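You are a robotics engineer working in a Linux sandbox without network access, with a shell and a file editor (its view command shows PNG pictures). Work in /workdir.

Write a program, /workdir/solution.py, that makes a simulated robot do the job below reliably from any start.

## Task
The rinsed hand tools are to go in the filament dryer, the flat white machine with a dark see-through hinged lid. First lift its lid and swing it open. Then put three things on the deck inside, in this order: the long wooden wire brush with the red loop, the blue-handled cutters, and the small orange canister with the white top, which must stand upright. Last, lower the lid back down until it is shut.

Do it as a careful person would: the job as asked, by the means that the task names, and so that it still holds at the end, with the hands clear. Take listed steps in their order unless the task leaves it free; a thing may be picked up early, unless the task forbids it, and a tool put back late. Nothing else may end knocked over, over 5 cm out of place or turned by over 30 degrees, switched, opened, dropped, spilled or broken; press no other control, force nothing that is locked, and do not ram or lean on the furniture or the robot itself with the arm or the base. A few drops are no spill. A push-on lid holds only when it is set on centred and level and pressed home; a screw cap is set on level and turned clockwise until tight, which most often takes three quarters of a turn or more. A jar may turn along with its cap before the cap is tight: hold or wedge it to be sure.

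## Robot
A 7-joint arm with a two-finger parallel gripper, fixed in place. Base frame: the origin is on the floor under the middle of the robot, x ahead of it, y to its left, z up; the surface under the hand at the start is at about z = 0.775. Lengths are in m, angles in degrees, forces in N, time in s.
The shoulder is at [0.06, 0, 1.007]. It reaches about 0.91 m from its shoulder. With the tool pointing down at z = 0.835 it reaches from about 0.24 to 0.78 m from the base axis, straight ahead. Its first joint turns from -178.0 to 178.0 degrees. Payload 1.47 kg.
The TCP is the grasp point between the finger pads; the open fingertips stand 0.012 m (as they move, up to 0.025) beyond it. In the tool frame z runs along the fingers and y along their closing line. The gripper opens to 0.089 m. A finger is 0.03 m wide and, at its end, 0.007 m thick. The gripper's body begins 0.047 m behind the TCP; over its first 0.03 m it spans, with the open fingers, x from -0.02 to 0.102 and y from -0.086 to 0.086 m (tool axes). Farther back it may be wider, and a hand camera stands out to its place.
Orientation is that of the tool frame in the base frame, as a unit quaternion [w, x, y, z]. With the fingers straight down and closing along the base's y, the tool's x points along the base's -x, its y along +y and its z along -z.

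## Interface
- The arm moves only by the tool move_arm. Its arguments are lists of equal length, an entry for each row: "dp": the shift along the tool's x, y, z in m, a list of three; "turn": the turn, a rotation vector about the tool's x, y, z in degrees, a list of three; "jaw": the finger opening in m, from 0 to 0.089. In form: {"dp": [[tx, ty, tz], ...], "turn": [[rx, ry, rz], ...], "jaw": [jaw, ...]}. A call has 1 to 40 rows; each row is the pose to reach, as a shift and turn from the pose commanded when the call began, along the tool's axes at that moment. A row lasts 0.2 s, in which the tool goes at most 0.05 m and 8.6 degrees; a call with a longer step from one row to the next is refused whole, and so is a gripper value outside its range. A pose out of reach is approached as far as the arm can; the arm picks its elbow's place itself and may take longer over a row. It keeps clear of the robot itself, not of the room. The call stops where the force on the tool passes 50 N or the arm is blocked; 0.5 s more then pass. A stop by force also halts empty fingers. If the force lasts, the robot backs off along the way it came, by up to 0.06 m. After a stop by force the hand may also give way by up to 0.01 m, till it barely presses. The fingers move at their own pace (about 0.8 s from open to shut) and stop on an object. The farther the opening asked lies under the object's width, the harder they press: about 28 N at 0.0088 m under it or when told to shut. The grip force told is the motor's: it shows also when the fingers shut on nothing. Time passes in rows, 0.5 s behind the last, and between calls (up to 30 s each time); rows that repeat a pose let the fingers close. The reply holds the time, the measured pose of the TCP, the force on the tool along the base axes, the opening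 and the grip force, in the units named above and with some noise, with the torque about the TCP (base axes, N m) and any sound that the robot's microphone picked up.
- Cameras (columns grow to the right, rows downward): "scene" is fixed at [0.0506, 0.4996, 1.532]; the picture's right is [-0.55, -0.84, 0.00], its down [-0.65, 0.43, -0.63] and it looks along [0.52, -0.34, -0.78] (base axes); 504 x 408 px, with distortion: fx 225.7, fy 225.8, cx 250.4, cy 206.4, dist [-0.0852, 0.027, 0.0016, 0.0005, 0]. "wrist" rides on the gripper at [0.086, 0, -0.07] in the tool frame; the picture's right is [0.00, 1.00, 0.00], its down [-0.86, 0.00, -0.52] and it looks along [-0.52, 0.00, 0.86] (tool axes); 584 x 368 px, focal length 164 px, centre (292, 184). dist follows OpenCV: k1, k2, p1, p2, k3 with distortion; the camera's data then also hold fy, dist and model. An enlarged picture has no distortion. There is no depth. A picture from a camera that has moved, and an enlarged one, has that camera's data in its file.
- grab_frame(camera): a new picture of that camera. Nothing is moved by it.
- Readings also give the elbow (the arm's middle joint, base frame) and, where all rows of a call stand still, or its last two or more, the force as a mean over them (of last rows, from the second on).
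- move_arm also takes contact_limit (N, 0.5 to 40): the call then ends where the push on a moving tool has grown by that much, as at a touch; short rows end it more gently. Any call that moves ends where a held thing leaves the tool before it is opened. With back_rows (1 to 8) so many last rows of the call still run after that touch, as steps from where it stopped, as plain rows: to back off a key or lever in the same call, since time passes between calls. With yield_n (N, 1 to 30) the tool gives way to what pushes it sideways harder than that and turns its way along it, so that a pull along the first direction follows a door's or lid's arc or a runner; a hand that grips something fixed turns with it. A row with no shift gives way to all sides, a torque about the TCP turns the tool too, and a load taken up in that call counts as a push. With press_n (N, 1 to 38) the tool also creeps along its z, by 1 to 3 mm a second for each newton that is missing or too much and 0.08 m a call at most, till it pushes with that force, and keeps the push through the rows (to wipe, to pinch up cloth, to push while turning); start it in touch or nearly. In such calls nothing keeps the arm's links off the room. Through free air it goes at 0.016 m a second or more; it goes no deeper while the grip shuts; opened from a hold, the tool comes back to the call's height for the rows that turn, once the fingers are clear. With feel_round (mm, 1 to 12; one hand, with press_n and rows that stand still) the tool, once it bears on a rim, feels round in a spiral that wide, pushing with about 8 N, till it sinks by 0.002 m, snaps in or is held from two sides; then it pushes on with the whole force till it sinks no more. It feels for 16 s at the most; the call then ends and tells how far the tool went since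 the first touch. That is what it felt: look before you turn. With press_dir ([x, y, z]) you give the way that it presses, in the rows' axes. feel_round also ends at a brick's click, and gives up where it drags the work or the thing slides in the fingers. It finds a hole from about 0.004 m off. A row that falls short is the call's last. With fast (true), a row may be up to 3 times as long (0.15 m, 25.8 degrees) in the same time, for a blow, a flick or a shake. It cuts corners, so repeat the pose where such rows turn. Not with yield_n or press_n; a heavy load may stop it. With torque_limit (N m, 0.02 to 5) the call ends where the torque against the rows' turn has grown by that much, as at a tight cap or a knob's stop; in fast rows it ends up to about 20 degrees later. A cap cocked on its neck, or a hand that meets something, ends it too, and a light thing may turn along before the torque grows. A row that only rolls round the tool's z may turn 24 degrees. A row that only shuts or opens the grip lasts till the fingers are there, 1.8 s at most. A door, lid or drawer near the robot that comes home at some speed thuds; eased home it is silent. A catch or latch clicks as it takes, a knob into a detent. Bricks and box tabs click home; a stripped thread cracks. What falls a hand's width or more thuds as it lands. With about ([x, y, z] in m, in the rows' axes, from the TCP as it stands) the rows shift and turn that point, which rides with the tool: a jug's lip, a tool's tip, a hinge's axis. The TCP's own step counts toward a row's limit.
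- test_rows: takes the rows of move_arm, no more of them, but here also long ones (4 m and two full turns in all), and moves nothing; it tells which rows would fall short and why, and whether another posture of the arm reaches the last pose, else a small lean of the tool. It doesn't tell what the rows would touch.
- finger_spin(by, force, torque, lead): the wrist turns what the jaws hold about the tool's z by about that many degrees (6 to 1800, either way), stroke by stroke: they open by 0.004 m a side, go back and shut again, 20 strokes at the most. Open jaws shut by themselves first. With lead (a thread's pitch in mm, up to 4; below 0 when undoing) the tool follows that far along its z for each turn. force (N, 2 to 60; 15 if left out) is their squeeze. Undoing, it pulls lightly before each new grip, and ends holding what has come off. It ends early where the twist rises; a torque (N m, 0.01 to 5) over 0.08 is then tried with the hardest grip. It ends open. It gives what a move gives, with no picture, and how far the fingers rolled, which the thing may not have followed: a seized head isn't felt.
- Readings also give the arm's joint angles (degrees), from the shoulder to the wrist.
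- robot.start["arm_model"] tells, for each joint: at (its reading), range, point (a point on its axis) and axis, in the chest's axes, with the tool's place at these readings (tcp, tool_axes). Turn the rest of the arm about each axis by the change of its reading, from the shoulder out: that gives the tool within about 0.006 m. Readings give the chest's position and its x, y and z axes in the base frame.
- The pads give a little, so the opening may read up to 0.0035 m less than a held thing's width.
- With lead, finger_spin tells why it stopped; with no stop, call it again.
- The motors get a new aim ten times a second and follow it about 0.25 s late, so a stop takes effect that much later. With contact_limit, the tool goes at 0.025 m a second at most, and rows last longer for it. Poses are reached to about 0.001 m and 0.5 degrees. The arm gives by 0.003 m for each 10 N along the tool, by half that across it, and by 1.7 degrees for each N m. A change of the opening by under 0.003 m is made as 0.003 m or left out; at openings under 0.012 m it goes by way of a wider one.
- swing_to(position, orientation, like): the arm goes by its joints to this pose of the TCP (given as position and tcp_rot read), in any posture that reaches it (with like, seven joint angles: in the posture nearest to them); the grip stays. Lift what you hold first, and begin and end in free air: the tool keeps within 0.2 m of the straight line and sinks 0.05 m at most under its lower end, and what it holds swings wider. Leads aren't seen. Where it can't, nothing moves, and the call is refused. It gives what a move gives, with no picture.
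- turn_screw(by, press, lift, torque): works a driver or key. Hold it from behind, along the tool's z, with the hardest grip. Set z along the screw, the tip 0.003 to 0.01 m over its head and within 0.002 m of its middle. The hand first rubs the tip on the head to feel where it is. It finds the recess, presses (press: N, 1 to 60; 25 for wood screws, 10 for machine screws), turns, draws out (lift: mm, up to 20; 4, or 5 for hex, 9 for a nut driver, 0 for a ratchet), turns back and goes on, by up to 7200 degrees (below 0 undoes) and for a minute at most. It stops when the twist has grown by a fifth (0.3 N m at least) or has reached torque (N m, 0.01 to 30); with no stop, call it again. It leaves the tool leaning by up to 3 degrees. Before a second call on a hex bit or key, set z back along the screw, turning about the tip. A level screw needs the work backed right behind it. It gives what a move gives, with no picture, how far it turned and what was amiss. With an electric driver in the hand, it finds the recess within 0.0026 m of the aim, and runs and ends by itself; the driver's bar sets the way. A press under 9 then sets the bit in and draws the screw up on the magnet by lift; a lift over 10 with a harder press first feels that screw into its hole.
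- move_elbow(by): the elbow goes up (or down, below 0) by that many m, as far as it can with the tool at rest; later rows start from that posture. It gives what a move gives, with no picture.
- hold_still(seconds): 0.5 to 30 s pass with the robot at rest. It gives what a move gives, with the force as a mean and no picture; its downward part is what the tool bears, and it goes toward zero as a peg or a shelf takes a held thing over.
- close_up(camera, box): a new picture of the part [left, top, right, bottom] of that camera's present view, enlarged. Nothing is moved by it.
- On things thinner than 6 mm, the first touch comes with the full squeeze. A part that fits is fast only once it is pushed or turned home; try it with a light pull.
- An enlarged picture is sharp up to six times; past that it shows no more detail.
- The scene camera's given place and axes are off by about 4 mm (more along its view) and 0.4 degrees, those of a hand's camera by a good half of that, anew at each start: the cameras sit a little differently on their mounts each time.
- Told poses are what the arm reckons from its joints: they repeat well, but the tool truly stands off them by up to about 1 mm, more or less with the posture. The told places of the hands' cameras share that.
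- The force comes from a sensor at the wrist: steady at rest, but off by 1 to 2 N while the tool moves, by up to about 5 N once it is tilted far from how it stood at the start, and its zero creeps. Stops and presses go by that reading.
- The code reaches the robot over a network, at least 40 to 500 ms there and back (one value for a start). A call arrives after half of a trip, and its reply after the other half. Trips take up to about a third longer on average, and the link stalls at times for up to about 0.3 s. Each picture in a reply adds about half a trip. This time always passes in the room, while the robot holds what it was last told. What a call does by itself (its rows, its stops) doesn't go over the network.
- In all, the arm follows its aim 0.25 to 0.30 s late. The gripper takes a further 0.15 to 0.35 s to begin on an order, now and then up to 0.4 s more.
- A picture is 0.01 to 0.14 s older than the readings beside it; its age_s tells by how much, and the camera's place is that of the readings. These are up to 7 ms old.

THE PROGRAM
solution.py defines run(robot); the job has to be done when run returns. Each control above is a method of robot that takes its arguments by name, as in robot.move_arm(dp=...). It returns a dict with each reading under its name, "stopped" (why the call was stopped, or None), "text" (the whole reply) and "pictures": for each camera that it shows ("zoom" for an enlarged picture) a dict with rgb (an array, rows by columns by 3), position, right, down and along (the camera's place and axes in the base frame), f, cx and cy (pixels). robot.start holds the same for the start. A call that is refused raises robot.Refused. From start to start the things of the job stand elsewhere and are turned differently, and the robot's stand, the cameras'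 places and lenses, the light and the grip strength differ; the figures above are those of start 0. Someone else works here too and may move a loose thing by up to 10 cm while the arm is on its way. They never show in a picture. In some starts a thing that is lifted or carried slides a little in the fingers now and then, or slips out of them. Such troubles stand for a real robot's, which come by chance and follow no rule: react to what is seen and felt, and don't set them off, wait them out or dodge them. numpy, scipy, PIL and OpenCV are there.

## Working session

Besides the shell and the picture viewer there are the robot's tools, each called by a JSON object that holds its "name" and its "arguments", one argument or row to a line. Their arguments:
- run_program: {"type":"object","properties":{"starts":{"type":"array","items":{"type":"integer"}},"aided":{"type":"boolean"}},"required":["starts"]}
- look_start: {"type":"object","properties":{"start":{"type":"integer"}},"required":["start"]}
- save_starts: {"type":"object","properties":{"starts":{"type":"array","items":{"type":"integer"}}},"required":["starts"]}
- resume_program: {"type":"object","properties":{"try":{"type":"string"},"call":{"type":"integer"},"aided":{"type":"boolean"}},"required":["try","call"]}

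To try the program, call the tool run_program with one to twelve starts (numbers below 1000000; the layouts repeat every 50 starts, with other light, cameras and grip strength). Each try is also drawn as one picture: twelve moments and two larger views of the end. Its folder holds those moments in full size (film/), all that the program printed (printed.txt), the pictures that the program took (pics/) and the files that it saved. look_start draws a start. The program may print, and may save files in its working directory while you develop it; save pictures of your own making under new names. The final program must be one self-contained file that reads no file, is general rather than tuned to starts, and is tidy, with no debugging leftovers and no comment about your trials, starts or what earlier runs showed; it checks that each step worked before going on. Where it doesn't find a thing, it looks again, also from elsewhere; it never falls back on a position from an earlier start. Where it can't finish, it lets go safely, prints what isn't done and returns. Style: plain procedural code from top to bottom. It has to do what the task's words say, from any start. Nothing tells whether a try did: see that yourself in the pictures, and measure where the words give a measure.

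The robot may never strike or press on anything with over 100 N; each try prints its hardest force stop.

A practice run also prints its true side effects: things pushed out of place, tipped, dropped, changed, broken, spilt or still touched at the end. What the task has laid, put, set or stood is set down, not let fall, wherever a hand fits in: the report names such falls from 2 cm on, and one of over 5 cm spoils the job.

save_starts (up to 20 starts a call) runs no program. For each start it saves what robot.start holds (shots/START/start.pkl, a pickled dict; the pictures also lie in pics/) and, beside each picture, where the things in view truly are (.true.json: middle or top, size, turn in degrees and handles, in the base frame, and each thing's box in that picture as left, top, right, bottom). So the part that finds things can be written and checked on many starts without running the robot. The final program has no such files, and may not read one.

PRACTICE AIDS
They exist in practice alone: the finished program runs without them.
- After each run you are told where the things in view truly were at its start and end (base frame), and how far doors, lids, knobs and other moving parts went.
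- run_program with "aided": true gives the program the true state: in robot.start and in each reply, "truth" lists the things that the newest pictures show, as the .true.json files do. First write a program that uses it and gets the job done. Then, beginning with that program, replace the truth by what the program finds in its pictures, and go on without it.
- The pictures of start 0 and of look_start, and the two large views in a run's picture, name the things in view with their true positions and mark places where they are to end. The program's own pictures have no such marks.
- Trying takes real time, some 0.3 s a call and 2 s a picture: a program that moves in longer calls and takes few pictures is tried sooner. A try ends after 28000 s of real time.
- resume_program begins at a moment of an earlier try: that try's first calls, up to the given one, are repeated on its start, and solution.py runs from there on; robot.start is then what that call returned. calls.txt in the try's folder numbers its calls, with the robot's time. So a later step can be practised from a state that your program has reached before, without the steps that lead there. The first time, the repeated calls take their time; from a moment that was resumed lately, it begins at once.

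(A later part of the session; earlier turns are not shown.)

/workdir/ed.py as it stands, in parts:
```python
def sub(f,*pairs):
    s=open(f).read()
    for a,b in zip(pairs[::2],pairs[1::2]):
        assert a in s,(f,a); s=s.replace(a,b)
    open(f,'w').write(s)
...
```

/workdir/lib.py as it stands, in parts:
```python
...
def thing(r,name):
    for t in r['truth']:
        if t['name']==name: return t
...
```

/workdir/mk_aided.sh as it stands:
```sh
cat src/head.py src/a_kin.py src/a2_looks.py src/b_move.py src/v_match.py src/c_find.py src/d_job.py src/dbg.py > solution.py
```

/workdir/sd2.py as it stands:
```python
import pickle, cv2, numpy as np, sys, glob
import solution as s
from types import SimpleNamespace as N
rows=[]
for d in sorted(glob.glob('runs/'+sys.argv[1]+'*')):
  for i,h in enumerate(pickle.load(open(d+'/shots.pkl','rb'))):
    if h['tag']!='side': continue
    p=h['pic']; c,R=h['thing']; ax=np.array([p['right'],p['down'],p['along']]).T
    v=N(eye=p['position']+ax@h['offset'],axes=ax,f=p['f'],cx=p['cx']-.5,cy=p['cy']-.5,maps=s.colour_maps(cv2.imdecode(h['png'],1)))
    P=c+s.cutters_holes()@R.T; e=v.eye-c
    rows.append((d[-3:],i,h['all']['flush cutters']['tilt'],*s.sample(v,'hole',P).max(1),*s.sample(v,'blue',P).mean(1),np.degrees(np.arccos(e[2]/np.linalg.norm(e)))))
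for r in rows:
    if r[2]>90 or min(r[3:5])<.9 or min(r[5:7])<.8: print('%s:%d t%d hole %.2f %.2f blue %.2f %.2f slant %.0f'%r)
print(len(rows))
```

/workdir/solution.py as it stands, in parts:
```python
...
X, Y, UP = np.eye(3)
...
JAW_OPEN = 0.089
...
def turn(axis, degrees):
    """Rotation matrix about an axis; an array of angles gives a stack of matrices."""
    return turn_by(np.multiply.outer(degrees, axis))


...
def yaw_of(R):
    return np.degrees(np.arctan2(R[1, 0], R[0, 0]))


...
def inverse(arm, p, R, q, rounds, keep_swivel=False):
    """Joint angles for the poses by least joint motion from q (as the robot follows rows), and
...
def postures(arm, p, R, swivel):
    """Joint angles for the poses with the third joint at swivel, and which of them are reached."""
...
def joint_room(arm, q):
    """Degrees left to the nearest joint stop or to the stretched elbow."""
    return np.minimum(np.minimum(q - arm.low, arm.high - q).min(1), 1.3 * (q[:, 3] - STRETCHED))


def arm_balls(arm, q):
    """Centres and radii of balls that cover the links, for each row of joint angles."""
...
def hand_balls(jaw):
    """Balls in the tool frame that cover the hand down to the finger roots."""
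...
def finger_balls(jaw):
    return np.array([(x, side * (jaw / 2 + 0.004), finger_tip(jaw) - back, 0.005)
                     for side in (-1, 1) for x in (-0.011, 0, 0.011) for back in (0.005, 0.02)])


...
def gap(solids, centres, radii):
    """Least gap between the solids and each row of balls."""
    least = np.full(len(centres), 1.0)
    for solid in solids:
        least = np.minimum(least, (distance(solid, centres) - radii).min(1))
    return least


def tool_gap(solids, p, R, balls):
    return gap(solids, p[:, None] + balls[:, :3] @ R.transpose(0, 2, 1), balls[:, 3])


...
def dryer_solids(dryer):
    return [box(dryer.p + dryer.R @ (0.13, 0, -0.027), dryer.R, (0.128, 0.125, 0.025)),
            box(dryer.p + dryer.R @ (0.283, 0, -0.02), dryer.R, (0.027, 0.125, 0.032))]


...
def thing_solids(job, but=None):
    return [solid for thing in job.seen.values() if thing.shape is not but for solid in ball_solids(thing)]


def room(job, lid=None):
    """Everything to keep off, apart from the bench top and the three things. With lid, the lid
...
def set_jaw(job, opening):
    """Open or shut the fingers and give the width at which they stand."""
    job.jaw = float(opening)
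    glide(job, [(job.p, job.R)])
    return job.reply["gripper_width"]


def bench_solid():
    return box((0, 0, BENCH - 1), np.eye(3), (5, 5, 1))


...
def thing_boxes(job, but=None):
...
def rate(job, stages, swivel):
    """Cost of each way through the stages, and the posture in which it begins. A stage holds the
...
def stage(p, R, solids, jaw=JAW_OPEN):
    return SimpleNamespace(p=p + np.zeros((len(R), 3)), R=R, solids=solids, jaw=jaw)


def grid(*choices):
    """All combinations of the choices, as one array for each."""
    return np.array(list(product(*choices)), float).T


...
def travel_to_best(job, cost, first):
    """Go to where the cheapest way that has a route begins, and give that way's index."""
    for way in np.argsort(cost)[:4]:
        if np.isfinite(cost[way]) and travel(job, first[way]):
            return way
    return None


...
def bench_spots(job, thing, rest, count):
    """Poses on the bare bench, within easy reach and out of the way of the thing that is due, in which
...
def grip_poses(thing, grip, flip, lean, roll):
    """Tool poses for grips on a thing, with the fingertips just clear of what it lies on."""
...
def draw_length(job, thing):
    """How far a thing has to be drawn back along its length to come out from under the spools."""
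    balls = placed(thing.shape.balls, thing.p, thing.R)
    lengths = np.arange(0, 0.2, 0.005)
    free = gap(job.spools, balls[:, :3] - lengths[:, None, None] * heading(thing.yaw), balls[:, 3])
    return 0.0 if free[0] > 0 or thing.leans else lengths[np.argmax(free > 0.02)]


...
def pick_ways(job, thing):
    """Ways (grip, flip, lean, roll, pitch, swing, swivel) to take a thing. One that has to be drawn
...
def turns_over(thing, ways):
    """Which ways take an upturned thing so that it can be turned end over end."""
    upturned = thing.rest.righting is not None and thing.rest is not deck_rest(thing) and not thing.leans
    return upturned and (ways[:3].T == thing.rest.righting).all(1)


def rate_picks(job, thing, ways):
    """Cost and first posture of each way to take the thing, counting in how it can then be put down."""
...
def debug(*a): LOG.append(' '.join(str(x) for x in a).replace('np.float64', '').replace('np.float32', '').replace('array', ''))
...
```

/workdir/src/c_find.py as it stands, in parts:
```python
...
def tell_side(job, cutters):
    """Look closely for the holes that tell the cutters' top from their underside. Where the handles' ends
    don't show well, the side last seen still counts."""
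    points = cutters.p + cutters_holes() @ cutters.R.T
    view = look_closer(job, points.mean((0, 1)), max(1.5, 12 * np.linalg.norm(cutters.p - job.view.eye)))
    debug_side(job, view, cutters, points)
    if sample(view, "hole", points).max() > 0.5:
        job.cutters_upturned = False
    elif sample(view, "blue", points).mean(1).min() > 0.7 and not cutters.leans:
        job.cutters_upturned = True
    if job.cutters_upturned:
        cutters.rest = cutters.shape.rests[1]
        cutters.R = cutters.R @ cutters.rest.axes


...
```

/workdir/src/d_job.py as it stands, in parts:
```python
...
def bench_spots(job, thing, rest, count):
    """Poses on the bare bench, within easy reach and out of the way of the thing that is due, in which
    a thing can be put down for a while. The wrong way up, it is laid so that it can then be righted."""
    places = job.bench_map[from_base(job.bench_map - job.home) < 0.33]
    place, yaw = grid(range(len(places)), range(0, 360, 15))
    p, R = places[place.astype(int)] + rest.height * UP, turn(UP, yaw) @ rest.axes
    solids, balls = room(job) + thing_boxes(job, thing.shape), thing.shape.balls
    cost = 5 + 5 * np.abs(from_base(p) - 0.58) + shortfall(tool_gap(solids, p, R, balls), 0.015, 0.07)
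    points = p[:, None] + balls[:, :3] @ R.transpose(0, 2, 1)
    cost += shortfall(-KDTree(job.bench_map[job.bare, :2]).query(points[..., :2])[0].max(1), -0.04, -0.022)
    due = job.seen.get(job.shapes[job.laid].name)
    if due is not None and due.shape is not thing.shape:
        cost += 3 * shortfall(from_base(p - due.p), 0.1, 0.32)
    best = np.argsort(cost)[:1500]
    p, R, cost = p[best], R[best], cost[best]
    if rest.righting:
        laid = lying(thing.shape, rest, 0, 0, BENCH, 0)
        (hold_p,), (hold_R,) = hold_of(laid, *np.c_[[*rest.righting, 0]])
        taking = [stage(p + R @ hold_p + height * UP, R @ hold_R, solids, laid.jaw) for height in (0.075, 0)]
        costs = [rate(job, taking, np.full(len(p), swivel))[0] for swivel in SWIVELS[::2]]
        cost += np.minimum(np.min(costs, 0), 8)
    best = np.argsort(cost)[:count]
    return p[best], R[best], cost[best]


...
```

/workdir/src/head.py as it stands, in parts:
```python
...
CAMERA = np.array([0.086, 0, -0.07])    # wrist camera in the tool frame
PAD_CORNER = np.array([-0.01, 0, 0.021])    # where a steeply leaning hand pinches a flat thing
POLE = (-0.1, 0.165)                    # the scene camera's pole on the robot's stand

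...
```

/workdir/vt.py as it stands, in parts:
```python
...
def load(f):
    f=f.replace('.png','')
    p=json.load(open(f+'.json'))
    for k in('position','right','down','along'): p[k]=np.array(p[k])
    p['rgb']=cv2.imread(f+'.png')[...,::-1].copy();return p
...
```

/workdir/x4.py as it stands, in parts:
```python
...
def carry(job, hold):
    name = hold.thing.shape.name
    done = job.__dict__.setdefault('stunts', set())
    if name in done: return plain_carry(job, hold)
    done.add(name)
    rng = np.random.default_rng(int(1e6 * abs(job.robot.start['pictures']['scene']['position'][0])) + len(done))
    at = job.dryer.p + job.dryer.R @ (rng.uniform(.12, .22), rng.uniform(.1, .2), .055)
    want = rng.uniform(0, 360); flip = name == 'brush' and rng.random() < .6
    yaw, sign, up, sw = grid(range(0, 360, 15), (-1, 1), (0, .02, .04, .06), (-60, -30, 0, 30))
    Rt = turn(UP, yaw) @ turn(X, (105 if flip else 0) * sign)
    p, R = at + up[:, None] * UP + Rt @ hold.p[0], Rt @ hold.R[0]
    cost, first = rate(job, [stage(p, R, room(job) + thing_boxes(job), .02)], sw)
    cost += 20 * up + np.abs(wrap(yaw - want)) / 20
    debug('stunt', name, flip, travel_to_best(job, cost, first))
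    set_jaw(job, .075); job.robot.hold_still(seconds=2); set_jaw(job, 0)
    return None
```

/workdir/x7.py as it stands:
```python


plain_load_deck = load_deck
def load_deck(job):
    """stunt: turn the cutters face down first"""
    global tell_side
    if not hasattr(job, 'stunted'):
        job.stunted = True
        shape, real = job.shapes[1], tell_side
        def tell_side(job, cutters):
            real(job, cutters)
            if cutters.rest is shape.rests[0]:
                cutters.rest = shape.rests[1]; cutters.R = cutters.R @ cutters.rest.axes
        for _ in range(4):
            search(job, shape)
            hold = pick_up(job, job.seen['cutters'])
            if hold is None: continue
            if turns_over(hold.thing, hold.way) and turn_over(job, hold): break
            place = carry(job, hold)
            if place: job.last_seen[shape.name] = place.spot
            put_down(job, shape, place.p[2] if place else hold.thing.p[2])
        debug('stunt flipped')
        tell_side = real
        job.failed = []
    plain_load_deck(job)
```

```bash
cd /workdir && python3 - <<'E'
from ed import *
sub('src/c_find.py','.mean(1).min() > 0.7','.mean(1).min() > 0.6')
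sub('src/head.py','''PAD_CORNER = np.array([-0.01, 0, 0.021])    # where a steeply leaning hand pinches a flat thing
''','''PINCH = np.array([-0.01, 0, 0.021])     # the pads' corner, by which a steeply leaning hand holds
''')
sub('src/d_job.py','PAD_CORNER','PINCH')
E
sh mk_exp.sh x7.py
```

```text
(no output)
```

{"name": "run_program", "arguments": {
  "starts": [253,280,264,287],
  "aided": true
}}

```text
start 253: the program ran to its end; ended at 553 s after 265 calls; force stops 0; side effects: none; picture: runs/035_start253/film.png
truly, at the start (base frame, m): filament dryer lid middle [0.537, 0.268, 0.888], turned to -0.0 degrees (shut 0.0, open 100.0); brass brush middle [0.339, 0.755, 0.788], turned 45.0 degrees; flush cutters middle [0.409, 0.442, 0.78], turned -153.0 degrees; spent desiccant canister middle [0.485, 0.609, 0.801], turned -38.0 degrees
truly, at the end (base frame, m): filament dryer lid middle [0.537, 0.268, 0.888], turned to -0.0 degrees (shut 0.0, open 100.0); brass brush middle [0.537, 0.272, 0.837], turned -179.0 degrees; filament dryer deck top [0.534, 0.265, 0.826], turned 135.0 degrees; flush cutters middle [0.456, 0.232, 0.832], turned -168.0 degrees; spent desiccant canister middle [0.596, 0.258, 0.852], turned -163.0 degrees; flush cutters handle middle [0.502, 0.26, 0.832], turned to -0.0 degrees (shut 0.0, open 19.0); filament dryer middle [0.548, 0.279, 0.808], turned 135.0 degrees; filament dryer heat dial middle [0.67, 0.352, 0.824], turned to 0.0 degrees (shut 0.0, open 120.0); filament dryer plug middle [0.339, 0.212, 0.83], turned 39.0 degrees; filament dryer power switch middle [0.717, 0.315, 0.822], turned to -0.0 degrees (shut 0.0, open 44.0); filament dryer cord middle [0.443, 0.108, 0.79]; isopropyl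 bottle cap middle [0.163, 0.463, 0.928], turned 136.0 degrees; untrimmed phone stand middle [0.771, 0.389, 0.815], turned 135.0 degrees
truly, parts that move: filament dryer lid turns from 0 (shut) to 100 (open) degrees: -0 at the start, -0 to 89.4 on the way, -0 at the end; filament dryer heat dial turns from 0 (shut) to 120 (open) degrees: 0 at the start, 0 to 0 on the way, 0 at the end; winder take up turntable turns from 0 (shut) to 360 (open) degrees: -0 at the start, -0 to -0 on the way, -0 at the end; spool winder crank turns from 0 (shut) to 360 (open) degrees: -0 at the start, -0 to -0 on the way, -0 at the end; filament dryer power switch turns from 0 (shut) to 44 (open) degrees: -0 at the start, -0 to -0 on the way, -0 at the end; flush cutters handle turns from 0 (shut) to 19 (open) degrees: -0 at the start, -0 to -0 on the way, -0 at the end; filament dryer start button slides from 0 (shut) to 4 (open) mm: -0 at the start, -0 to -0 on the way, -0 at the end
Done: the three things are in the dryer and its lid is shut.

start 280: the program ran to its end; ended at 621 s after 316 calls; force stops 0; side effects: none; picture: runs/035_start280/film.png
truly, at the start (base frame, m): filament dryer lid middle [0.339, -0.466, 0.888], turned to -0.0 degrees (shut 0.0, open 100.0); brass brush middle [0.825, -0.268, 0.788], turned -45.0 degrees; flush cutters middle [0.708, -0.409, 0.78], turned -88.0 degrees; spent desiccant canister middle [0.562, -0.303, 0.801], turned 81.0 degrees; isopropyl bottle cap middle [0.534, -0.092, 0.928], turned 46.0 degrees
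truly, at the end (base frame, m): filament dryer lid middle [0.339, -0.466, 0.888], turned to -0.0 degrees (shut 0.0, open 100.0); brass brush middle [0.341, -0.463, 0.837], turned -87.0 degrees; filament dryer deck top [0.336, -0.463, 0.826], turned 45.0 degrees; flush cutters middle [0.318, -0.498, 0.832], turned 62.0 degrees; spent desiccant canister middle [0.327, -0.401, 0.852], turned 45.0 degrees; filament dryer middle [0.35, -0.477, 0.808], turned 45.0 degrees; flush cutters handle middle [0.31, -0.552, 0.832], turned to -0.0 degrees (shut 0.0, open 19.0); filament dryer heat dial middle [0.423, -0.599, 0.824], turned to 0.0 degrees (shut 0.0, open 120.0); filament dryer plug middle [0.283, -0.269, 0.83], turned -51.0 degrees; filament dryer power switch middle [0.386, -0.646, 0.822], turned to -0.0 degrees (shut 0.0, open 44.0); filament dryer cord middle [0.179, -0.372, 0.79]; isopropyl bottle cap middle [0.534, -0.092, 0.928], turned 46.0 degrees; untrimmed phone stand middle [0.46, -0.7, 0.815], turned 45.0 degrees
truly, parts that move: filament dryer lid turns from 0 (shut) to 100 (open) degrees: -0 at the start, -0 to 88.9 on the way, -0 at the end; filament dryer heat dial turns from 0 (shut) to 120 (open) degrees: 0 at the start, 0 to 0 on the way, 0 at the end; filament dryer power switch turns from 0 (shut) to 44 (open) degrees: -0 at the start, -0 to -0 on the way, -0 at the end; winder take up turntable turns from 0 (shut) to 360 (open) degrees: -0 at the start, -0 to -0 on the way, -0 at the end; spool winder crank turns from 0 (shut) to 360 (open) degrees: -0 at the start, -0 to -0 on the way, -0 at the end; flush cutters handle turns from 0 (shut) to 19 (open) degrees: -0 at the start, -0 to -0 on the way, -0 at the end; filament dryer start button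 slides from 0 (shut) to 4 (open) mm: -0 at the start, -0 to -0 on the way, -0 at the end
Done: the three things are in the dryer and its lid is shut.

start 264: the program ran to its end; ended at 553 s after 282 calls; force stops 0; side effects: none; picture: runs/035_start264/film.png
truly, at the start (base frame, m): filament dryer lid middle [0.502, 0.304, 0.888], turned to -0.0 degrees (shut 0.0, open 100.0); brass brush middle [0.304, 0.79, 0.788], turned 45.0 degrees; flush cutters middle [0.285, 0.556, 0.78], turned -64.0 degrees; spent desiccant canister middle [0.437, 0.67, 0.801], turned -9.0 degrees
truly, at the end (base frame, m): filament dryer lid middle [0.502, 0.304, 0.888], turned to -0.0 degrees (shut 0.0, open 100.0); brass brush middle [0.496, 0.317, 0.837], turned -179.0 degrees; filament dryer deck top [0.499, 0.301, 0.826], turned 135.0 degrees; flush cutters middle [0.463, 0.319, 0.832], turned -29.0 degrees; filament dryer middle [0.512, 0.315, 0.808], turned 135.0 degrees; flush cutters handle middle [0.41, 0.329, 0.832], turned to -0.0 degrees (shut 0.0, open 19.0); filament dryer heat dial middle [0.635, 0.387, 0.824], turned to 0.0 degrees (shut 0.0, open 120.0); filament dryer power switch middle [0.682, 0.35, 0.822], turned to -0.0 degrees (shut 0.0, open 44.0); empty spool middle [0.66, 0.047, 0.836], turned 55.0 degrees; filament dryer plug middle [0.304, 0.247, 0.83], turned 39.0 degrees; filament dryer cord middle [0.408, 0.144, 0.79]; untrimmed phone stand middle [0.735, 0.424, 0.815], turned 135.0 degrees; winder take up turntable middle [0.66, 0.047, 0.8], turned to -0.0 degrees (shut 0.0, open 360.0); purple filament spool middle [0.842, 0.269, 0.808], turned 45.0 degrees; spool winder crank middle [0.872, 0.094, 0.894],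 turned to -0.0 degrees (shut 0.0, open 360.0)
truly, parts that move: filament dryer lid turns from 0 (shut) to 100 (open) degrees: -0 at the start, -0 to 89.4 on the way, -0 at the end; winder take up turntable turns from 0 (shut) to 360 (open) degrees: -0 at the start, -0 to -0 on the way, -0 at the end; spool winder crank turns from 0 (shut) to 360 (open) degrees: -0 at the start, -0 to -0 on the way, -0 at the end; filament dryer heat dial turns from 0 (shut) to 120 (open) degrees: 0 at the start, 0 to 0 on the way, 0 at the end; filament dryer power switch turns from 0 (shut) to 44 (open) degrees: -0 at the start, -0 to -0 on the way, -0 at the end; flush cutters handle turns from 0 (shut) to 19 (open) degrees: -0 at the start, -0 to -0 on the way, -0 at the end; filament dryer start button slides from 0 (shut) to 4 (open) mm: -0 at the start, -0 to -0 on the way, -0 at the end
Done: the three things are in the dryer and its lid is shut.

start 287: the program ran to its end; ended at 539 s after 291 calls; force stops 0; side effects: none; picture: runs/035_start287/film.png
truly, at the start (base frame, m): filament dryer lid middle [0.42, -0.24, 0.888], turned to -0.0 degrees (shut 0.0, open 100.0); brass brush middle [0.623, 0.244, 0.788], turned 0.0 degrees; flush cutters middle [0.438, 0.07, 0.78], turned 42.0 degrees; spent desiccant canister middle [0.748, 0.099, 0.801], turned -117.0 degrees; isopropyl bottle cap middle [0.293, 0.162, 0.928], turned 91.0 degrees; isopropyl bottle middle [0.293, 0.162, 0.854], turned 91.0 degrees; flush cutters handle middle [0.412, 0.023, 0.78], turned to -0.0 degrees (shut 0.0, open 19.0); filament dryer plug middle [0.24, -0.14, 0.83], turned -6.0 degrees
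truly, at the end (base frame, m): filament dryer lid middle [0.42, -0.24, 0.888], turned to -0.0 degrees (shut 0.0, open 100.0); brass brush middle [0.414, -0.245, 0.837], turned -44.0 degrees; filament dryer deck top [0.415, -0.24, 0.826], turned 90.0 degrees; flush cutters middle [0.438, -0.281, 0.832], turned 104.0 degrees; spent desiccant canister middle [0.377, -0.202, 0.852], turned 14.0 degrees; flush cutters handle middle [0.467, -0.326, 0.832], turned to -0.0 degrees (shut 0.0, open 19.0); filament dryer middle [0.435, -0.24, 0.808], turned 90.0 degrees; filament dryer heat dial middle [0.573, -0.275, 0.824], turned to 0.0 degrees (shut 0.0, open 120.0); filament dryer power switch middle [0.58, -0.334, 0.822], turned to -0.0 degrees (shut 0.0, open 44.0); filament dryer plug middle [0.24, -0.14, 0.83], turned -6.0 degrees; untrimmed phone stand middle [0.67, -0.32, 0.815], turned 90.0 degrees; filament dryer cord middle [0.24, -0.287, 0.79]; empty spool middle [0.35, -0.534, 0.836], turned 10.0 degrees
truly, parts that move: filament dryer lid turns from 0 (shut) to 100 (open) degrees: -0 at the start, -0 to 89.2 on the way, -0 at the end; flush cutters handle turns from 0 (shut) to 19 (open) degrees: -0 at the start, -0 to -0 on the way, -0 at the end; winder take up turntable turns from 0 (shut) to 360 (open) degrees: -0 at the start, -0 to -0 on the way, -0 at the end; spool winder crank turns from 0 (shut) to 360 (open) degrees: -0 at the start, -0 to -0 on the way, -0 at the end; filament dryer heat dial turns from 0 (shut) to 120 (open) degrees: 0 at the start, 0 to 0 on the way, 0 at the end; filament dryer power switch turns from 0 (shut) to 44 (open) degrees: -0 at the start, -0 to -0 on the way, -0 at the end; filament dryer start button slides from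 0 (shut) to 4 (open) mm: -0 at the start, -0 to -0 on the way, -0 at the end
Done: the three things are in the dryer and its lid is shut.
```

```bash
cd /workdir && sh lg.sh 035; grep -h "turned" runs/035*/log.txt | cut -c1-210; python3 sd2.py 035 | awk '$2!="t180" || $4>0.2 || $5>0.2'
```

```text
== runs/035_start253 Done: the three things are in the dryer and its lid is shut.
| H | cut 1,0,10,0,0,0,-20 c6.0 w12 low0 | cut 0,0,60,0,0,0,0 c2.7 w10 turn over ((0.1439001537086864), (5.0326 165.9 #81 turned [-0.0003  0.0004  0.004 low5 stunt flipped | bru 2,0,30,-10,0,-30,-40 c5.7 w14 drawn14 low3 | bru 0,0,30,0,0,0,-20 c0.6 w16 low0 off1 wall29 | cut 0,0,10,0,0,0,0 c6.0 FAILED#135 z0.8116 force | cut 4,0,10,0,0,0,0 c6.1 w12 low1 | cut 0,0,60,5,0,0,-20 c4.5 w11 turn over ((0.04704168690324051), (5.018 389.4 #187 turned [0. 0. 0.] | p [0.3023 low3 | cut 0,0,30,5,0,0,-40 c2.3 w12 low0 off2 wall18 | can 3,0,20,0,0,0,-20 c1.7 w44 low-2 off2 wall45 | H lid1.0 lid0.4
== runs/035_start264 Done: the three things are in the dryer and its lid is shut.
| H | cut 1,0,0,0,0,0,0 c5.9 w11 low17 | cut 1,0,0,0,0,0,-40 c5.9 w11 low0 | cut 1,0,0,0,0,0,-40 c5.9 w11 low5 | cut 1,0,0,0,0,0,-40 c5.9 w11 low5 stunt flipped | can 6,0,30,0,0,0,-40 c6.4 w44 low0 | bru 2,0,40,-10,0,0,-80 c5.3 w14 drawn14 low2 | bru 0,0,30,-10,0,0,-80 c1.7 w16 low0 off3 wall28 | cut 3,180,30,0,0,0,-20 c2.2 w11 low5 off4 wall26 | can 6,0,-20,0,0,0,0 c1.6 w44 low0 off1 wall43 | H lid1.0 lid0.7
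== runs/035_start280 Done: the three things are in the dryer and its lid is shut.
| H | cut 0,0,20,0,0,0,0 c6.7 w12 low1 | cut 0,0,60,0,0,0,0 c2.8 w10 turn over ((0.24763707512436053), (5.515 164.7 #85 turned [ 0.0015 -0.0008  0.005 low5 stunt flipped | bru 2,0,30,-10,0,0,-60 c5.0 w14 drawn14 low1 | bru 0,0,30,-10,0,0,-60 c1.4 w0 FAILED#120 z0.8085 | bru 0,180,20,5,0,0,-20 c0.6 w16 FAILED#135 z0.8505 left | bru 0,180,20,5,0,0,-20 c0.6 w16 low0 off0 wall29 | cut 4,0,10,0,0,0,-40 c6.6 w12 low0 | cut 0,0,10,5,0,0,0 c6.7 w12 low0 | cut 0,0,60,0,0,0,0 c2.8 w10 turn over ((0.2621066242693648), (5.5286 461.8 #235 turned [ 0.0013 -0.0015  0.00 low5 | cut 3,180,-20,0,0,0,0 c1.9 w12 low0 off1 wall25 | can 3,180,50,0,0,0,-20 c1.8 w43 low0 off1 wall46 | H lid1.0 lid0.1
== runs/035_start287 Done: the three things are in the dryer and its lid is shut.
| H | cut 1,180,0,0,0,0,0 c5.8 w12 low1 | cut 0,0,60,0,0,0,0 c2.5 FAILED#78 z0.8112 force | cut 0,0,0,0,0,0,0 c5.6 w12 low1 | cut 0,0,60,0,0,0,0 c2.5 w10 turn over ((0.11922432854365776), (5.285 222.7 #128 turned [ 0.002  -0.0004  0.00 low6 stunt flipped | bru 2,0,10,0,0,15,0 c4.1 w26 drawn24 low1 | bru 0,180,20,0,0,0,0 c0.2 w16 low4 off4 wall34 | cut 4,0,0,0,0,0,0 c5.5 w12 low1 | cut 0,0,60,0,0,0,0 c2.5 w10 turn over ((0.11922432854365776), (5.046 404.7 #217 turned [ 0.0014 -0.      0.00 low6 | cut 0,180,-10,0,0,0,0 c1.3 w12 low0 off2 wall17 | can 3,180,-30,0,0,0,0 c1.4 w44 low2 off2 wall55 | H lid1.0 lid0.6
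 165.9 #81 turned [-0.0003  0.0004  0.0049] | p [0.3034, 0.4879, 0.8067] F [0.1, -0.3, 1.5] w 0.0109 q [45, 27, 20, 111, -10, 43, -58] lid 89.4 [0.442, 0.173, 0.833] stopped in row 26: the force on the tool cha
 389.4 #187 turned [0. 0. 0.] | p [0.3023, 0.4913, 0.8051] F [-0.4, -1.1, 5.2] w 0.0109 q [42, 27, 22, 112, -8, 41, -60] lid 88.9 [0.442, 0.173, 0.833] 
 164.7 #85 turned [ 0.0015 -0.0008  0.0055] | p [0.4878, -0.2275, 0.8073] F [0.2, 0.1, 0.6] w 0.0108 q [12, 20, -40, 127, 24, 36, -39] lid 88.9 [0.244, -0.372, 0.833] stopped in row 26: the force on the tool ch
 461.8 #235 turned [ 0.0013 -0.0015  0.0057] | p [0.4876, -0.2282, 0.8075] F [-0.4, 0.4, 0.8] w 0.0108 q [12, 20, -40, 128, 25, 36, -40] lid 88.6 [0.244, -0.372, 0.833] stopped in row 26: the force on the tool 
 222.7 #128 turned [ 0.002  -0.0004  0.0062] | p [0.5936, 0.0337, 0.808] F [-0.3, 0.0, 0.8] w 0.0108 q [-13, 23, 16, 116, -4, 37, -48] lid 89.2 [0.286, -0.24, 0.833] stopped in row 26: the force on the tool cha
 404.7 #217 turned [ 0.0014 -0.      0.0061] | p [0.5757, 0.0975, 0.8079] F [-0.7, 0.0, 0.9] w 0.0108 q [-6, 22, 17, 118, -3, 38, -56] lid 88.5 [0.285, -0.24, 0.833] stopped in row 26: the force on the tool cha
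253:8 t0 hole 0.00 1.00 blue 0.00 0.88 slant 33
253:17 t0 hole 1.00 0.00 blue 0.97 0.21 slant 23
264:6 t0 hole 1.00 1.00 blue 0.94 0.77 slant 25
264:36 t0 hole 1.00 1.00 blue 0.72 0.99 slant 28
280:6 t0 hole 1.00 0.00 blue 0.98 0.00 slant 24
280:8 t0 hole 1.00 0.00 blue 0.92 0.00 slant 24
280:18 t0 hole 1.00 0.00 blue 0.96 0.37 slant 23
280:47 t0 hole 1.00 1.00 blue 0.77 0.97 slant 46
287:20 t0 hole 1.00 0.00 blue 0.96 0.31 slant 24
287:29 t0 hole 1.00 0.00 blue 0.99 0.25 slant 23
75
```

```bash
cd /workdir && grep -E "^pick cutters|cutters [01]" runs/035_start264/log.txt | head -16 | cut -c1-150; grep -B6 -A6 "#78 pick failed" runs/035_start287/log.txt | cut -c1-200; cat > rj.py <<'E'
import pickle, sys, numpy as np
from solution import *
J=[pickle.loads(b) for b in pickle.load(open(f'runs/{sys.argv[1]}/jobs.pkl','rb'))]
for k in map(int,sys.argv[2:]):
    job=J[k]; t=job.seen['cutters']; t.jaw=.038
    ways=pick_ways(job,t); c,f=rate_picks(job,t,ways); m=turns_over(t,ways)
    print(k,t.p,t.yaw,'best',c.min(),'righting',np.sort(c[m])[:4], 'home',job.home)
    p,R,cost=bench_spots(job,t,t.rest,48)
    print([(tuple(p[i,:2].round(2).tolist()),round(yaw_of(R[i])),round(cost[i],2)) for i in range(0,48,6)])
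    print({n:x.p for n,x in job.seen.items()})
E
python3 rj.py 035_start264 0 1 2 3
```

```text
   cutters 0.98 rest 0 at [ 0.1676  0.3533 -0.047 ] yaw 25 | true [ 0.1641  0.3527 -0.047 ] tilt 0 ERR 4mm -1deg
   cutters 0.91 rest 0 at [ 0.1673  0.3547 -0.047 ] yaw 25 | true [ 0.1641  0.3527 -0.047 ] tilt 0 ERR 4mm -1deg
   cutters 0.98 rest 1 at [ 0.166   0.3523 -0.047 ] yaw 26 | true [ 0.1639  0.3521 -0.047 ] tilt 0 ERR 2mm -0deg
pick cutters [1. 0. 0. 0. 0. 0. 0.] [72.0901 35.7957  0.     82.1368  0.0017 62.0748 71.9431] 0.038 5.935626261215277
   cutters 1.00 rest 1 at [ 0.1661  0.3522 -0.047 ] yaw 26 | true [ 0.1639  0.3521 -0.047 ] tilt 0 ERR 2mm -0deg
   cutters 0.99 rest 1 at [ 0.1358  0.2488 -0.047 ] yaw 59 | true [ 0.134   0.2493 -0.047 ] tilt 0 ERR 2mm -0deg
pick cutters [  1.   0.   0.   0.   0.   0. -40.] [ 99.7071  24.2209 -40.     107.357   18.7568  55.1159  18.1359] 0.038 5.905691046739086
   cutters 1.00 rest 1 at [ 0.1355  0.2483 -0.047 ] yaw 59 | true [ 0.134   0.2493 -0.047 ] tilt 0 ERR 2mm -0deg
   cutters 0.99 rest 1 at [ 0.1357  0.2484 -0.047 ] yaw 58 | true [ 0.134   0.2479 -0.047 ] tilt 0 ERR 2mm -1deg
pick cutters [  1.   0.   0.   0.   0.   0. -40.] [ 99.6866  24.1981 -40.     107.3856  18.7424  55.1039  18.3305] 0.038 5.940421236129486
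   cutters 1.00 rest 1 at [ 0.1351  0.2481 -0.047 ] yaw 59 | true [ 0.134   0.2479 -0.047 ] tilt 0 ERR 1mm -0deg
   cutters 0.99 rest 1 at [ 0.1355  0.2483 -0.047 ] yaw 59 | true [ 0.134   0.2479 -0.047 ] tilt 0 ERR 2mm -0deg
pick cutters [  1.   0.   0.   0.   0.   0. -40.] [ 99.7013  24.0849 -40.     107.5277  18.6709  55.0445  17.7967] 0.038 5.940122791613659
   cutters 1.00 rest 1 at [ 0.1351  0.2484 -0.047 ] yaw 59 | true [ 0.134   0.2479 -0.047 ] tilt 0 ERR 1mm -0deg
   cutters 0.98 rest 0 at [ 0.1359  0.2481 -0.047 ] yaw 59 | true [ 0.1347  0.2486 -0.047 ] tilt 0 ERR 1mm 0deg
   cutters 0.98 rest 0 at [ 0.1357  0.2488 -0.047 ] yaw 59 | true [ 0.1347  0.2486 -0.047 ] tilt 0 ERR 1mm 0deg
pick cutters [ 0.  0. 60.  0.  0.  0.  0.] [ 25.1328  25.2069   0.     113.3652 -67.8406  69.1644 134.9571] 0.038 2.4513151109293667
shot 19 sight #74
shot 20 zoom #75
   side blue [0.96   0.3085] speck [1.   0.25] true tilt 0
   cutters 0.93 rest 1 at [ 0.3168  0.2094 -0.047 ] yaw -47 | true [ 0.3159  0.2065 -0.047 ] tilt 0 ERR 3mm 0deg
 137.1 #78 down [0.0006 0.0004 0.0117] | p [0.5979, 0.0437, 0.8112] F [0.0, 0.3, 0.9] w 0.0389 q [26, 34, -1, 112, -70, 66, 142] lid 89.2 [0.286, -0.24, 0.833] stopped in row 6: the force on the tool 
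 137.1 #78 pick failed | p [0.5979, 0.0437, 0.8112] F [0.0, 0.3, 0.9] w 0.0389 q [26, 34, -1, 112, -70, 66, 142] lid 89.2 [0.286, -0.24, 0.833] stopped in row 6: the force on the tool changed by as mu
   swing off [-4. -0.  4. -0. -0.  0.  0.] at [ 18.   4.   0.  98. -15.  75.  81.]
shot 21 overview #84
   brush 0.71 rest 0 at [ 0.3379  0.484  -0.044 ] yaw 88 | true [ 0.335   0.4821 -0.044 ] tilt 5 ERR 3mm -2deg
shot 22 zoom #85
   side blue [0.9924 0.8658] speck [1. 1.] true tilt 0
   cutters 0.98 rest 1 at [ 0.2606  0.2223 -0.047 ] yaw -87 | true [ 0.2596  0.222  -0.047 ] tilt 0 ERR 1mm -1deg
0 [0.2771 0.5764 0.78  ] 25.646490727738783 best 5.935626261215277 righting [inf inf inf inf] home [0.3402 0.6788 0.788 ]
[((0.33, 0.48), 60, np.float64(5.65)), ((0.3, 0.39), 30, np.float64(6.07)), ((0.33, 0.45), 60, np.float64(6.21)), ((0.24, 0.39), 60, np.float64(6.38)), ((0.27, 0.48), 75, np.float64(6.42)), ((0.3, 0.39), 45, np.float64(6.52)), ((0.27, 0.42), -45, np.float64(6.62)), ((0.21, 0.45), 60, np.float64(6.73))]
{'brush': array([0.3068, 0.7898, 0.783 ]), 'cutters': array([0.2771, 0.5764, 0.78  ]), 'canister': array([0.4392, 0.6688, 0.801 ])}
1 [0.3286 0.4817 0.78  ] 58.654664199216114 best 5.905691046739086 righting [inf inf inf inf] home [0.3402 0.6788 0.788 ]
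[((0.33, 0.48), 60, np.float64(5.65)), ((0.3, 0.39), 30, np.float64(6.07)), ((0.33, 0.45), 60, np.float64(6.21)), ((0.27, 0.45), 60, np.float64(6.32)), ((0.39, 0.54), 60, np.float64(6.41)), ((0.21, 0.39), 60, np.float64(6.49)), ((0.21, 0.42), 45, np.float64(6.57)), ((0.24, 0.42), 45, np.float64(6.68))]
{'brush': array([0.3068, 0.7898, 0.783 ]), 'canister': array([0.4392, 0.6688, 0.801 ]), 'cutters': array([0.3286, 0.4817, 0.78  ])}
2 [0.3288 0.4814 0.78  ] 58.4402155561829 best 5.940421236129486 righting [inf inf inf inf] home [0.3402 0.6788 0.788 ]
[((0.33, 0.48), 60, np.float64(5.68)), ((0.33, 0.45), -30, np.float64(6.09)), ((0.27, 0.36), 30, np.float64(6.18)), ((0.36, 0.48), 60, np.float64(6.32)), ((0.33, 0.39), 30, np.float64(6.41)), ((0.3, 0.48), 75, np.float64(6.51)), ((0.24, 0.42), 75, np.float64(6.59)), ((0.27, 0.39), 60, np.float64(6.7))]
{'brush': array([0.3068, 0.7898, 0.783 ]), 'canister': array([0.4392, 0.6688, 0.801 ]), 'cutters': array([0.3288, 0.4814, 0.78  ])}
3 [0.3288 0.4811 0.78  ] 58.992281681714445 best 5.940122791613659 righting [inf inf inf inf] home [0.3402 0.6788 0.788 ]
[((0.33, 0.48), 60, np.float64(5.68)), ((0.33, 0.45), -30, np.float64(6.09)), ((0.27, 0.36), 30, np.float64(6.18)), ((0.36, 0.48), 60, np.float64(6.32)), ((0.33, 0.39), 30, np.float64(6.41)), ((0.3, 0.48), 75, np.float64(6.51)), ((0.24, 0.42), 75, np.float64(6.59)), ((0.27, 0.39), 60, np.float64(6.7))]
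{'brush': array([0.3068, 0.7898, 0.783 ]), 'canister': array([0.4392, 0.6688, 0.801 ]), 'cutters': array([0.3288, 0.4811, 0.78  ])}
```

```bash
cd /workdir && cat > rj2.py <<'E'
import pickle, sys, numpy as np
from solution import *
J=[pickle.loads(b) for b in pickle.load(open(f'runs/{sys.argv[1]}/jobs.pkl','rb'))]
job=J[int(sys.argv[2])]; t=job.seen['cutters']; t.jaw=.038
ways=pick_ways(job,t); ways=ways[:,turns_over(t,ways)&(ways[3]==0)]
p,R=grip_poses(t,*ways[:4]); solids=room(job)+thing_boxes(job,t.shape)
q,ok=postures(job.arm,p+.075*UP,R,ways[-1])
for h,jaw in ((.075,JAW_OPEN),(0,.038),(.085,.02)):
    if h!=.075: q,ok=inverse(job.arm,p+h*UP,R,q,6)
    S=solids+[bench_solid()]
    print(h,ok,joint_room(job.arm,q).round(),gap(S,*arm_balls(job.arm,q)),tool_gap(S,p+h*UP,R,hand_balls(jaw)))
near=thing_solids(job,t.shape)+job.spools+job.bottles+dryer_solids(job.dryer)
print(tool_gap(near,p,R,finger_balls(.038)), draw_length(job,t))
E
python3 rj2.py 035_start264 1
```

```text
0.075 [ True  True  True  True  True  True] [11. 24. 26. 27. 28. 29.] [-0.0002  0.0706  0.0757  0.0752  0.0749  0.0646] [-0.0045 -0.0045 -0.0045 -0.0045 -0.0045 -0.0045]
0 [ True  True  True  True  True  True] [-5. -3.  5. 11. 15. 20.] [-0.0227 -0.0132  0.0269  0.0602  0.0642  0.065 ] [0.0166 0.0166 0.0166 0.0166 0.0166 0.0166]
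0.085 [ True  True  True  True  True  True] [23. 26. 29. 30. 30. 31.] [0.0522 0.0735 0.0747 0.0744 0.0742 0.0644] [0.0179 0.0179 0.0179 0.0179 0.0179 0.0179]
[0.0745 0.0745 0.0745 0.0745 0.0745 0.0745] 0.0
```

```bash
cd /workdir && python3 - <<'E'
from ed import *
sub('src/d_job.py','''        taking = [stage(p + R @ hold_p + height * UP, R @ hold_R, solids, laid.jaw) for height in (0.075, 0)]
''','''        taking = [stage(p + R @ hold_p + height * UP, R @ hold_R, solids, jaw)
                  for height, jaw in ((0.075, JAW_OPEN), (0, laid.jaw))]
''')
E
sh mk_aided.sh; python3 rj.py 035_start264 1 | head -2
cat > x9.py <<'E'


plain_carry = carry
def carry(job, hold):
    """stunt: drop the brush upside down on the open bench once"""
    name = hold.thing.shape.name
    done = job.__dict__.setdefault('stunts', set())
    if name in done or name != 'brush': return plain_carry(job, hold)
    done.add(name)
    rng = np.random.default_rng(int(1e6 * abs(job.robot.start['pictures']['scene']['position'][0])) + len(done))
    sp, sR, sc = bench_spots(job, hold.thing, hold.thing.shape.rests[0], 20)
    k, sign, up, sw = grid(range(20), (-1, 1), (.05, .07, .09), (-60, -30, 0, 30))
    Rt = sR[k.astype(int)] @ turn(X, 120 * sign)
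    p, R = sp[k.astype(int)] + up[:, None] * UP + Rt @ hold.p[0], Rt @ hold.R[0]
    cost, first = rate(job, [stage(p, R, room(job) + thing_boxes(job), .02)], sw)
    cost += 20 * up
    debug('stunt', name, travel_to_best(job, cost, first))
    set_jaw(job, .075); job.robot.hold_still(seconds=2); set_jaw(job, 0)
    return None
E
sh mk_exp.sh x7.py; cat x4.py | sed "s/if name in done: return/if name in done or name != 'brush': return/; s/rng.random() < .6/True/; s/rng.uniform(.12, .22), rng.uniform(.1, .2), .055/rng.uniform(.1, .22), rng.uniform(.22, .3), .03/" >> solution.py; tail -18 solution.py
```

```text
1 [0.3286 0.4817 0.78  ] 58.654664199216114 best 6.171219414743957 righting [inf inf inf inf] home [0.3402 0.6788 0.788 ]
[((0.36, 0.51), 60, np.float64(5.89)), ((0.36, 0.48), 60, np.float64(6.32)), ((0.39, 0.54), 60, np.float64(6.41)), ((0.3, 0.42), 60, np.float64(6.5)), ((0.3, 0.36), 30, np.float64(6.59)), ((0.3, 0.42), 75, np.float64(6.91)), ((0.3, 0.48), 90, np.float64(6.98)), ((0.24, 0.45), 90, np.float64(7.05))]

plain_carry = carry
def carry(job, hold):
    name = hold.thing.shape.name
    done = job.__dict__.setdefault('stunts', set())
    if name in done or name != 'brush': return plain_carry(job, hold)
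    done.add(name)
    rng = np.random.default_rng(int(1e6 * abs(job.robot.start['pictures']['scene']['position'][0])) + len(done))
    at = job.dryer.p + job.dryer.R @ (rng.uniform(.1, .22), rng.uniform(.22, .3), .03)
    want = rng.uniform(0, 360); flip = name == 'brush' and True
    yaw, sign, up, sw = grid(range(0, 360, 15), (-1, 1), (0, .02, .04, .06), (-60, -30, 0, 30))
    Rt = turn(UP, yaw) @ turn(X, (105 if flip else 0) * sign)
    p, R = at + up[:, None] * UP + Rt @ hold.p[0], Rt @ hold.R[0]
    cost, first = rate(job, [stage(p, R, room(job) + thing_boxes(job), .02)], sw)
    cost += 20 * up + np.abs(wrap(yaw - want)) / 20
    debug('stunt', name, flip, travel_to_best(job, cost, first))
    set_jaw(job, .075); job.robot.hold_still(seconds=2); set_jaw(job, 0)
    return None
```

{"name": "run_program", "arguments": {
  "starts": [264,271,282,263],
  "aided": true
}}

```text
start 264: the program ran to its end; ended at 536 s after 269 calls; force stops 0; side effects: none; picture: runs/036_start264/film.png
truly, at the start (base frame, m): filament dryer lid middle [0.502, 0.304, 0.888], turned to -0.0 degrees (shut 0.0, open 100.0); brass brush middle [0.304, 0.79, 0.788], turned 45.0 degrees; flush cutters middle [0.285, 0.556, 0.78], turned -64.0 degrees; spent desiccant canister middle [0.437, 0.67, 0.801], turned -9.0 degrees
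truly, at the end (base frame, m): filament dryer lid middle [0.502, 0.304, 0.888], turned to -0.0 degrees (shut 0.0, open 100.0); brass brush middle [0.502, 0.311, 0.837], turned 1.0 degrees; filament dryer deck top [0.499, 0.301, 0.826], turned 135.0 degrees; flush cutters middle [0.424, 0.264, 0.832], turned -153.0 degrees; spent desiccant canister middle [0.554, 0.302, 0.852], turned 31.0 degrees; flush cutters handle middle [0.461, 0.304, 0.832], turned to -0.0 degrees (shut 0.0, open 19.0); filament dryer middle [0.512, 0.315, 0.808], turned 135.0 degrees; filament dryer heat dial middle [0.635, 0.387, 0.824], turned to 0.0 degrees (shut 0.0, open 120.0); filament dryer plug middle [0.304, 0.247, 0.83], turned 39.0 degrees; filament dryer power switch middle [0.682, 0.35, 0.822], turned to -0.0 degrees (shut 0.0, open 44.0); filament dryer cord middle [0.408, 0.144, 0.79]; isopropyl bottle cap middle [0.126, 0.493, 0.928], turned 127.0 degrees; untrimmed phone stand middle [0.735, 0.424, 0.815], turned 135.0 degrees
truly, parts that move: filament dryer lid turns from 0 (shut) to 100 (open) degrees: -0 at the start, -0 to 89.3 on the way, -0 at the end; winder take up turntable turns from 0 (shut) to 360 (open) degrees: -0 at the start, -0 to -0 on the way, -0 at the end; spool winder crank turns from 0 (shut) to 360 (open) degrees: -0 at the start, -0 to -0 on the way, -0 at the end; filament dryer heat dial turns from 0 (shut) to 120 (open) degrees: 0 at the start, 0 to 0 on the way, 0 at the end; filament dryer power switch turns from 0 (shut) to 44 (open) degrees: -0 at the start, -0 to -0 on the way, -0 at the end; flush cutters handle turns from 0 (shut) to 19 (open) degrees: -0 at the start, -0 to -0 on the way, -0 at the end; filament dryer start button slides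 from 0 (shut) to 4 (open) mm: -0 at the start, -0 to -0 on the way, -0 at the end
Done: the three things are in the dryer and its lid is shut.

start 271: the program ran to its end; ended at 613 s after 318 calls; force stops 0; side effects: none; picture: runs/036_start271/film.png
truly, at the start (base frame, m): filament dryer lid middle [0.502, 0.233, 0.888], turned to -0.0 degrees (shut 0.0, open 100.0); brass brush middle [0.304, 0.719, 0.788], turned 45.0 degrees; flush cutters middle [0.414, 0.458, 0.78], turned -100.0 degrees; spent desiccant canister middle [0.56, 0.66, 0.801], turned 29.0 degrees
truly, at the end (base frame, m): filament dryer lid middle [0.502, 0.233, 0.888], turned to -0.0 degrees (shut 0.0, open 100.0); brass brush middle [0.499, 0.244, 0.837], turned -179.0 degrees; filament dryer deck top [0.499, 0.23, 0.826], turned 135.0 degrees; flush cutters middle [0.573, 0.271, 0.832], turned 31.0 degrees; spent desiccant canister middle [0.446, 0.236, 0.852], turned -127.0 degrees; flush cutters handle middle [0.538, 0.229, 0.832], turned to -0.0 degrees (shut 0.0, open 19.0); filament dryer middle [0.512, 0.244, 0.808], turned 135.0 degrees; filament dryer heat dial middle [0.635, 0.316, 0.824], turned to 0.0 degrees (shut 0.0, open 120.0); filament dryer power switch middle [0.682, 0.279, 0.822], turned to -0.0 degrees (shut 0.0, open 44.0); filament dryer plug middle [0.304, 0.177, 0.83], turned 39.0 degrees; untrimmed phone stand middle [0.735, 0.353, 0.815], turned 135.0 degrees; filament dryer cord middle [0.408, 0.073, 0.79]; isopropyl bottle cap middle [0.128, 0.428, 0.928], turned 136.0 degrees
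truly, parts that move: filament dryer lid turns from 0 (shut) to 100 (open) degrees: -0 at the start, -0 to 89.3 on the way, -0 at the end; winder take up turntable turns from 0 (shut) to 360 (open) degrees: -0 at the start, -0 to -0 on the way, -0 at the end; spool winder crank turns from 0 (shut) to 360 (open) degrees: -0 at the start, -0 to -0 on the way, -0 at the end; filament dryer power switch turns from 0 (shut) to 44 (open) degrees: -0 at the start, -0 to -0 on the way, -0 at the end; flush cutters handle turns from 0 (shut) to 19 (open) degrees: -0 at the start, -0 to -0 on the way, -0 at the end; filament dryer heat dial turns from 0 (shut) to 120 (open) degrees: 0 at the start, 0 to 0 on the way, 0 at the end; filament dryer start button slides from 0 (shut) to 4 (open) mm: -0 at the start, -0 to -0 on the way, -0 at the end
Done: the three things are in the dryer and its lid is shut.

start 282: the program ran to its end; ended at 583 s after 327 calls; force stops 0; side effects: none; picture: runs/036_start282/film.png
truly, at the start (base frame, m): filament dryer lid middle [0.466, 0.268, 0.888], turned to -0.0 degrees (shut 0.0, open 100.0); brass brush middle [0.269, 0.755, 0.788], turned 45.0 degrees; flush cutters middle [0.364, 0.529, 0.78], turned -152.0 degrees; spent desiccant canister middle [0.376, 0.644, 0.801], turned -152.0 degrees; isopropyl bottle cap middle [0.093, 0.463, 0.928], turned 136.0 degrees
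truly, at the end (base frame, m): filament dryer lid middle [0.466, 0.269, 0.888], turned to -0.0 degrees (shut 0.0, open 100.0); brass brush middle [0.459, 0.264, 0.837], turned 2.0 degrees; filament dryer deck top [0.463, 0.265, 0.826], turned 135.0 degrees; flush cutters middle [0.509, 0.253, 0.832], turned 149.0 degrees; spent desiccant canister middle [0.4, 0.258, 0.852], turned -52.0 degrees; flush cutters handle middle [0.562, 0.242, 0.832], turned to -0.0 degrees (shut 0.0, open 19.0); filament dryer middle [0.477, 0.279, 0.808], turned 135.0 degrees; filament dryer heat dial middle [0.6, 0.352, 0.824], turned to 0.0 degrees (shut 0.0, open 120.0); filament dryer power switch middle [0.646, 0.315, 0.822], turned to -0.0 degrees (shut 0.0, open 44.0); filament dryer plug middle [0.269, 0.212, 0.83], turned 39.0 degrees; untrimmed phone stand middle [0.7, 0.389, 0.815], turned 135.0 degrees; filament dryer cord middle [0.372, 0.108, 0.79]; isopropyl bottle cap middle [0.093, 0.463, 0.928], turned 136.0 degrees
truly, parts that move: filament dryer lid turns from 0 (shut) to 100 (open) degrees: -0 at the start, -0 to 89.3 on the way, -0 at the end; filament dryer heat dial turns from 0 (shut) to 120 (open) degrees: 0 at the start, 0 to 0 on the way, 0 at the end; winder take up turntable turns from 0 (shut) to 360 (open) degrees: -0 at the start, -0 to -0 on the way, -0 at the end; spool winder crank turns from 0 (shut) to 360 (open) degrees: -0 at the start, -0 to -0 on the way, -0 at the end; filament dryer power switch turns from 0 (shut) to 44 (open) degrees: -0 at the start, -0 to -0 on the way, -0 at the end; flush cutters handle turns from 0 (shut) to 19 (open) degrees: -0 at the start, -0 to -0 on the way, -0 at the end; filament dryer start button slides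 from 0 (shut) to 4 (open) mm: -0 at the start, -0 to -0 on the way, -0 at the end
Done: the three things are in the dryer and its lid is shut.

start 263: the program ran to its end; ended at 702 s after 348 calls; force stops 0; side effects: none; picture: runs/036_start263/film.png
truly, at the start (base frame, m): filament dryer lid middle [0.47, -0.19, 0.888], turned to -0.0 degrees (shut 0.0, open 100.0); brass brush middle [0.673, 0.294, 0.788], turned 0.0 degrees; flush cutters middle [0.452, 0.052, 0.78], turned 12.0 degrees; spent desiccant canister middle [0.819, 0.135, 0.801], turned -62.0 degrees; isopropyl bottle cap middle [0.343, 0.212, 0.928], turned 91.0 degrees; isopropyl bottle middle [0.343, 0.212, 0.854], turned 91.0 degrees
truly, at the end (base frame, m): filament dryer lid middle [0.469, -0.19, 0.888], turned to -0.0 degrees (shut 0.0, open 100.0); brass brush middle [0.468, -0.193, 0.837], turned -44.0 degrees; filament dryer deck top [0.465, -0.19, 0.826], turned 90.0 degrees; flush cutters middle [0.547, -0.22, 0.832], turned -29.0 degrees; spent desiccant canister middle [0.426, -0.151, 0.852], turned -160.0 degrees; flush cutters handle middle [0.494, -0.211, 0.832], turned to -0.0 degrees (shut 0.0, open 19.0); filament dryer middle [0.484, -0.19, 0.808], turned 90.0 degrees; filament dryer heat dial middle [0.623, -0.225, 0.824], turned to 0.0 degrees (shut 0.0, open 120.0); filament dryer power switch middle [0.63, -0.284, 0.822], turned to -0.0 degrees (shut 0.0, open 44.0); filament dryer plug middle [0.29, -0.09, 0.83], turned -6.0 degrees; untrimmed phone stand middle [0.72, -0.27, 0.815], turned 90.0 degrees; filament dryer cord middle [0.29, -0.237, 0.79]; empty spool middle [0.4, -0.484, 0.836], turned 10.0 degrees
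truly, parts that move: filament dryer lid turns from 0 (shut) to 100 (open) degrees: -0 at the start, -0 to 89.1 on the way, -0 at the end; flush cutters handle turns from 0 (shut) to 19 (open) degrees: -0 at the start, -0 to -0 on the way, -0 at the end; winder take up turntable turns from 0 (shut) to 360 (open) degrees: -0 at the start, -0 to -0 on the way, -0 at the end; spool winder crank turns from 0 (shut) to 360 (open) degrees: -0 at the start, -0 to -0 on the way, -0 at the end; filament dryer heat dial turns from 0 (shut) to 120 (open) degrees: 0 at the start, 0 to 0 on the way, 0 at the end; filament dryer power switch turns from 0 (shut) to 44 (open) degrees: -0 at the start, -0 to -0 on the way, -0 at the end; filament dryer start button slides from 0 (shut) to 4 (open) mm: -0 at the start, -0 to -0 on the way, -0 at the end
Done: the three things are in the dryer and its lid is shut.
```

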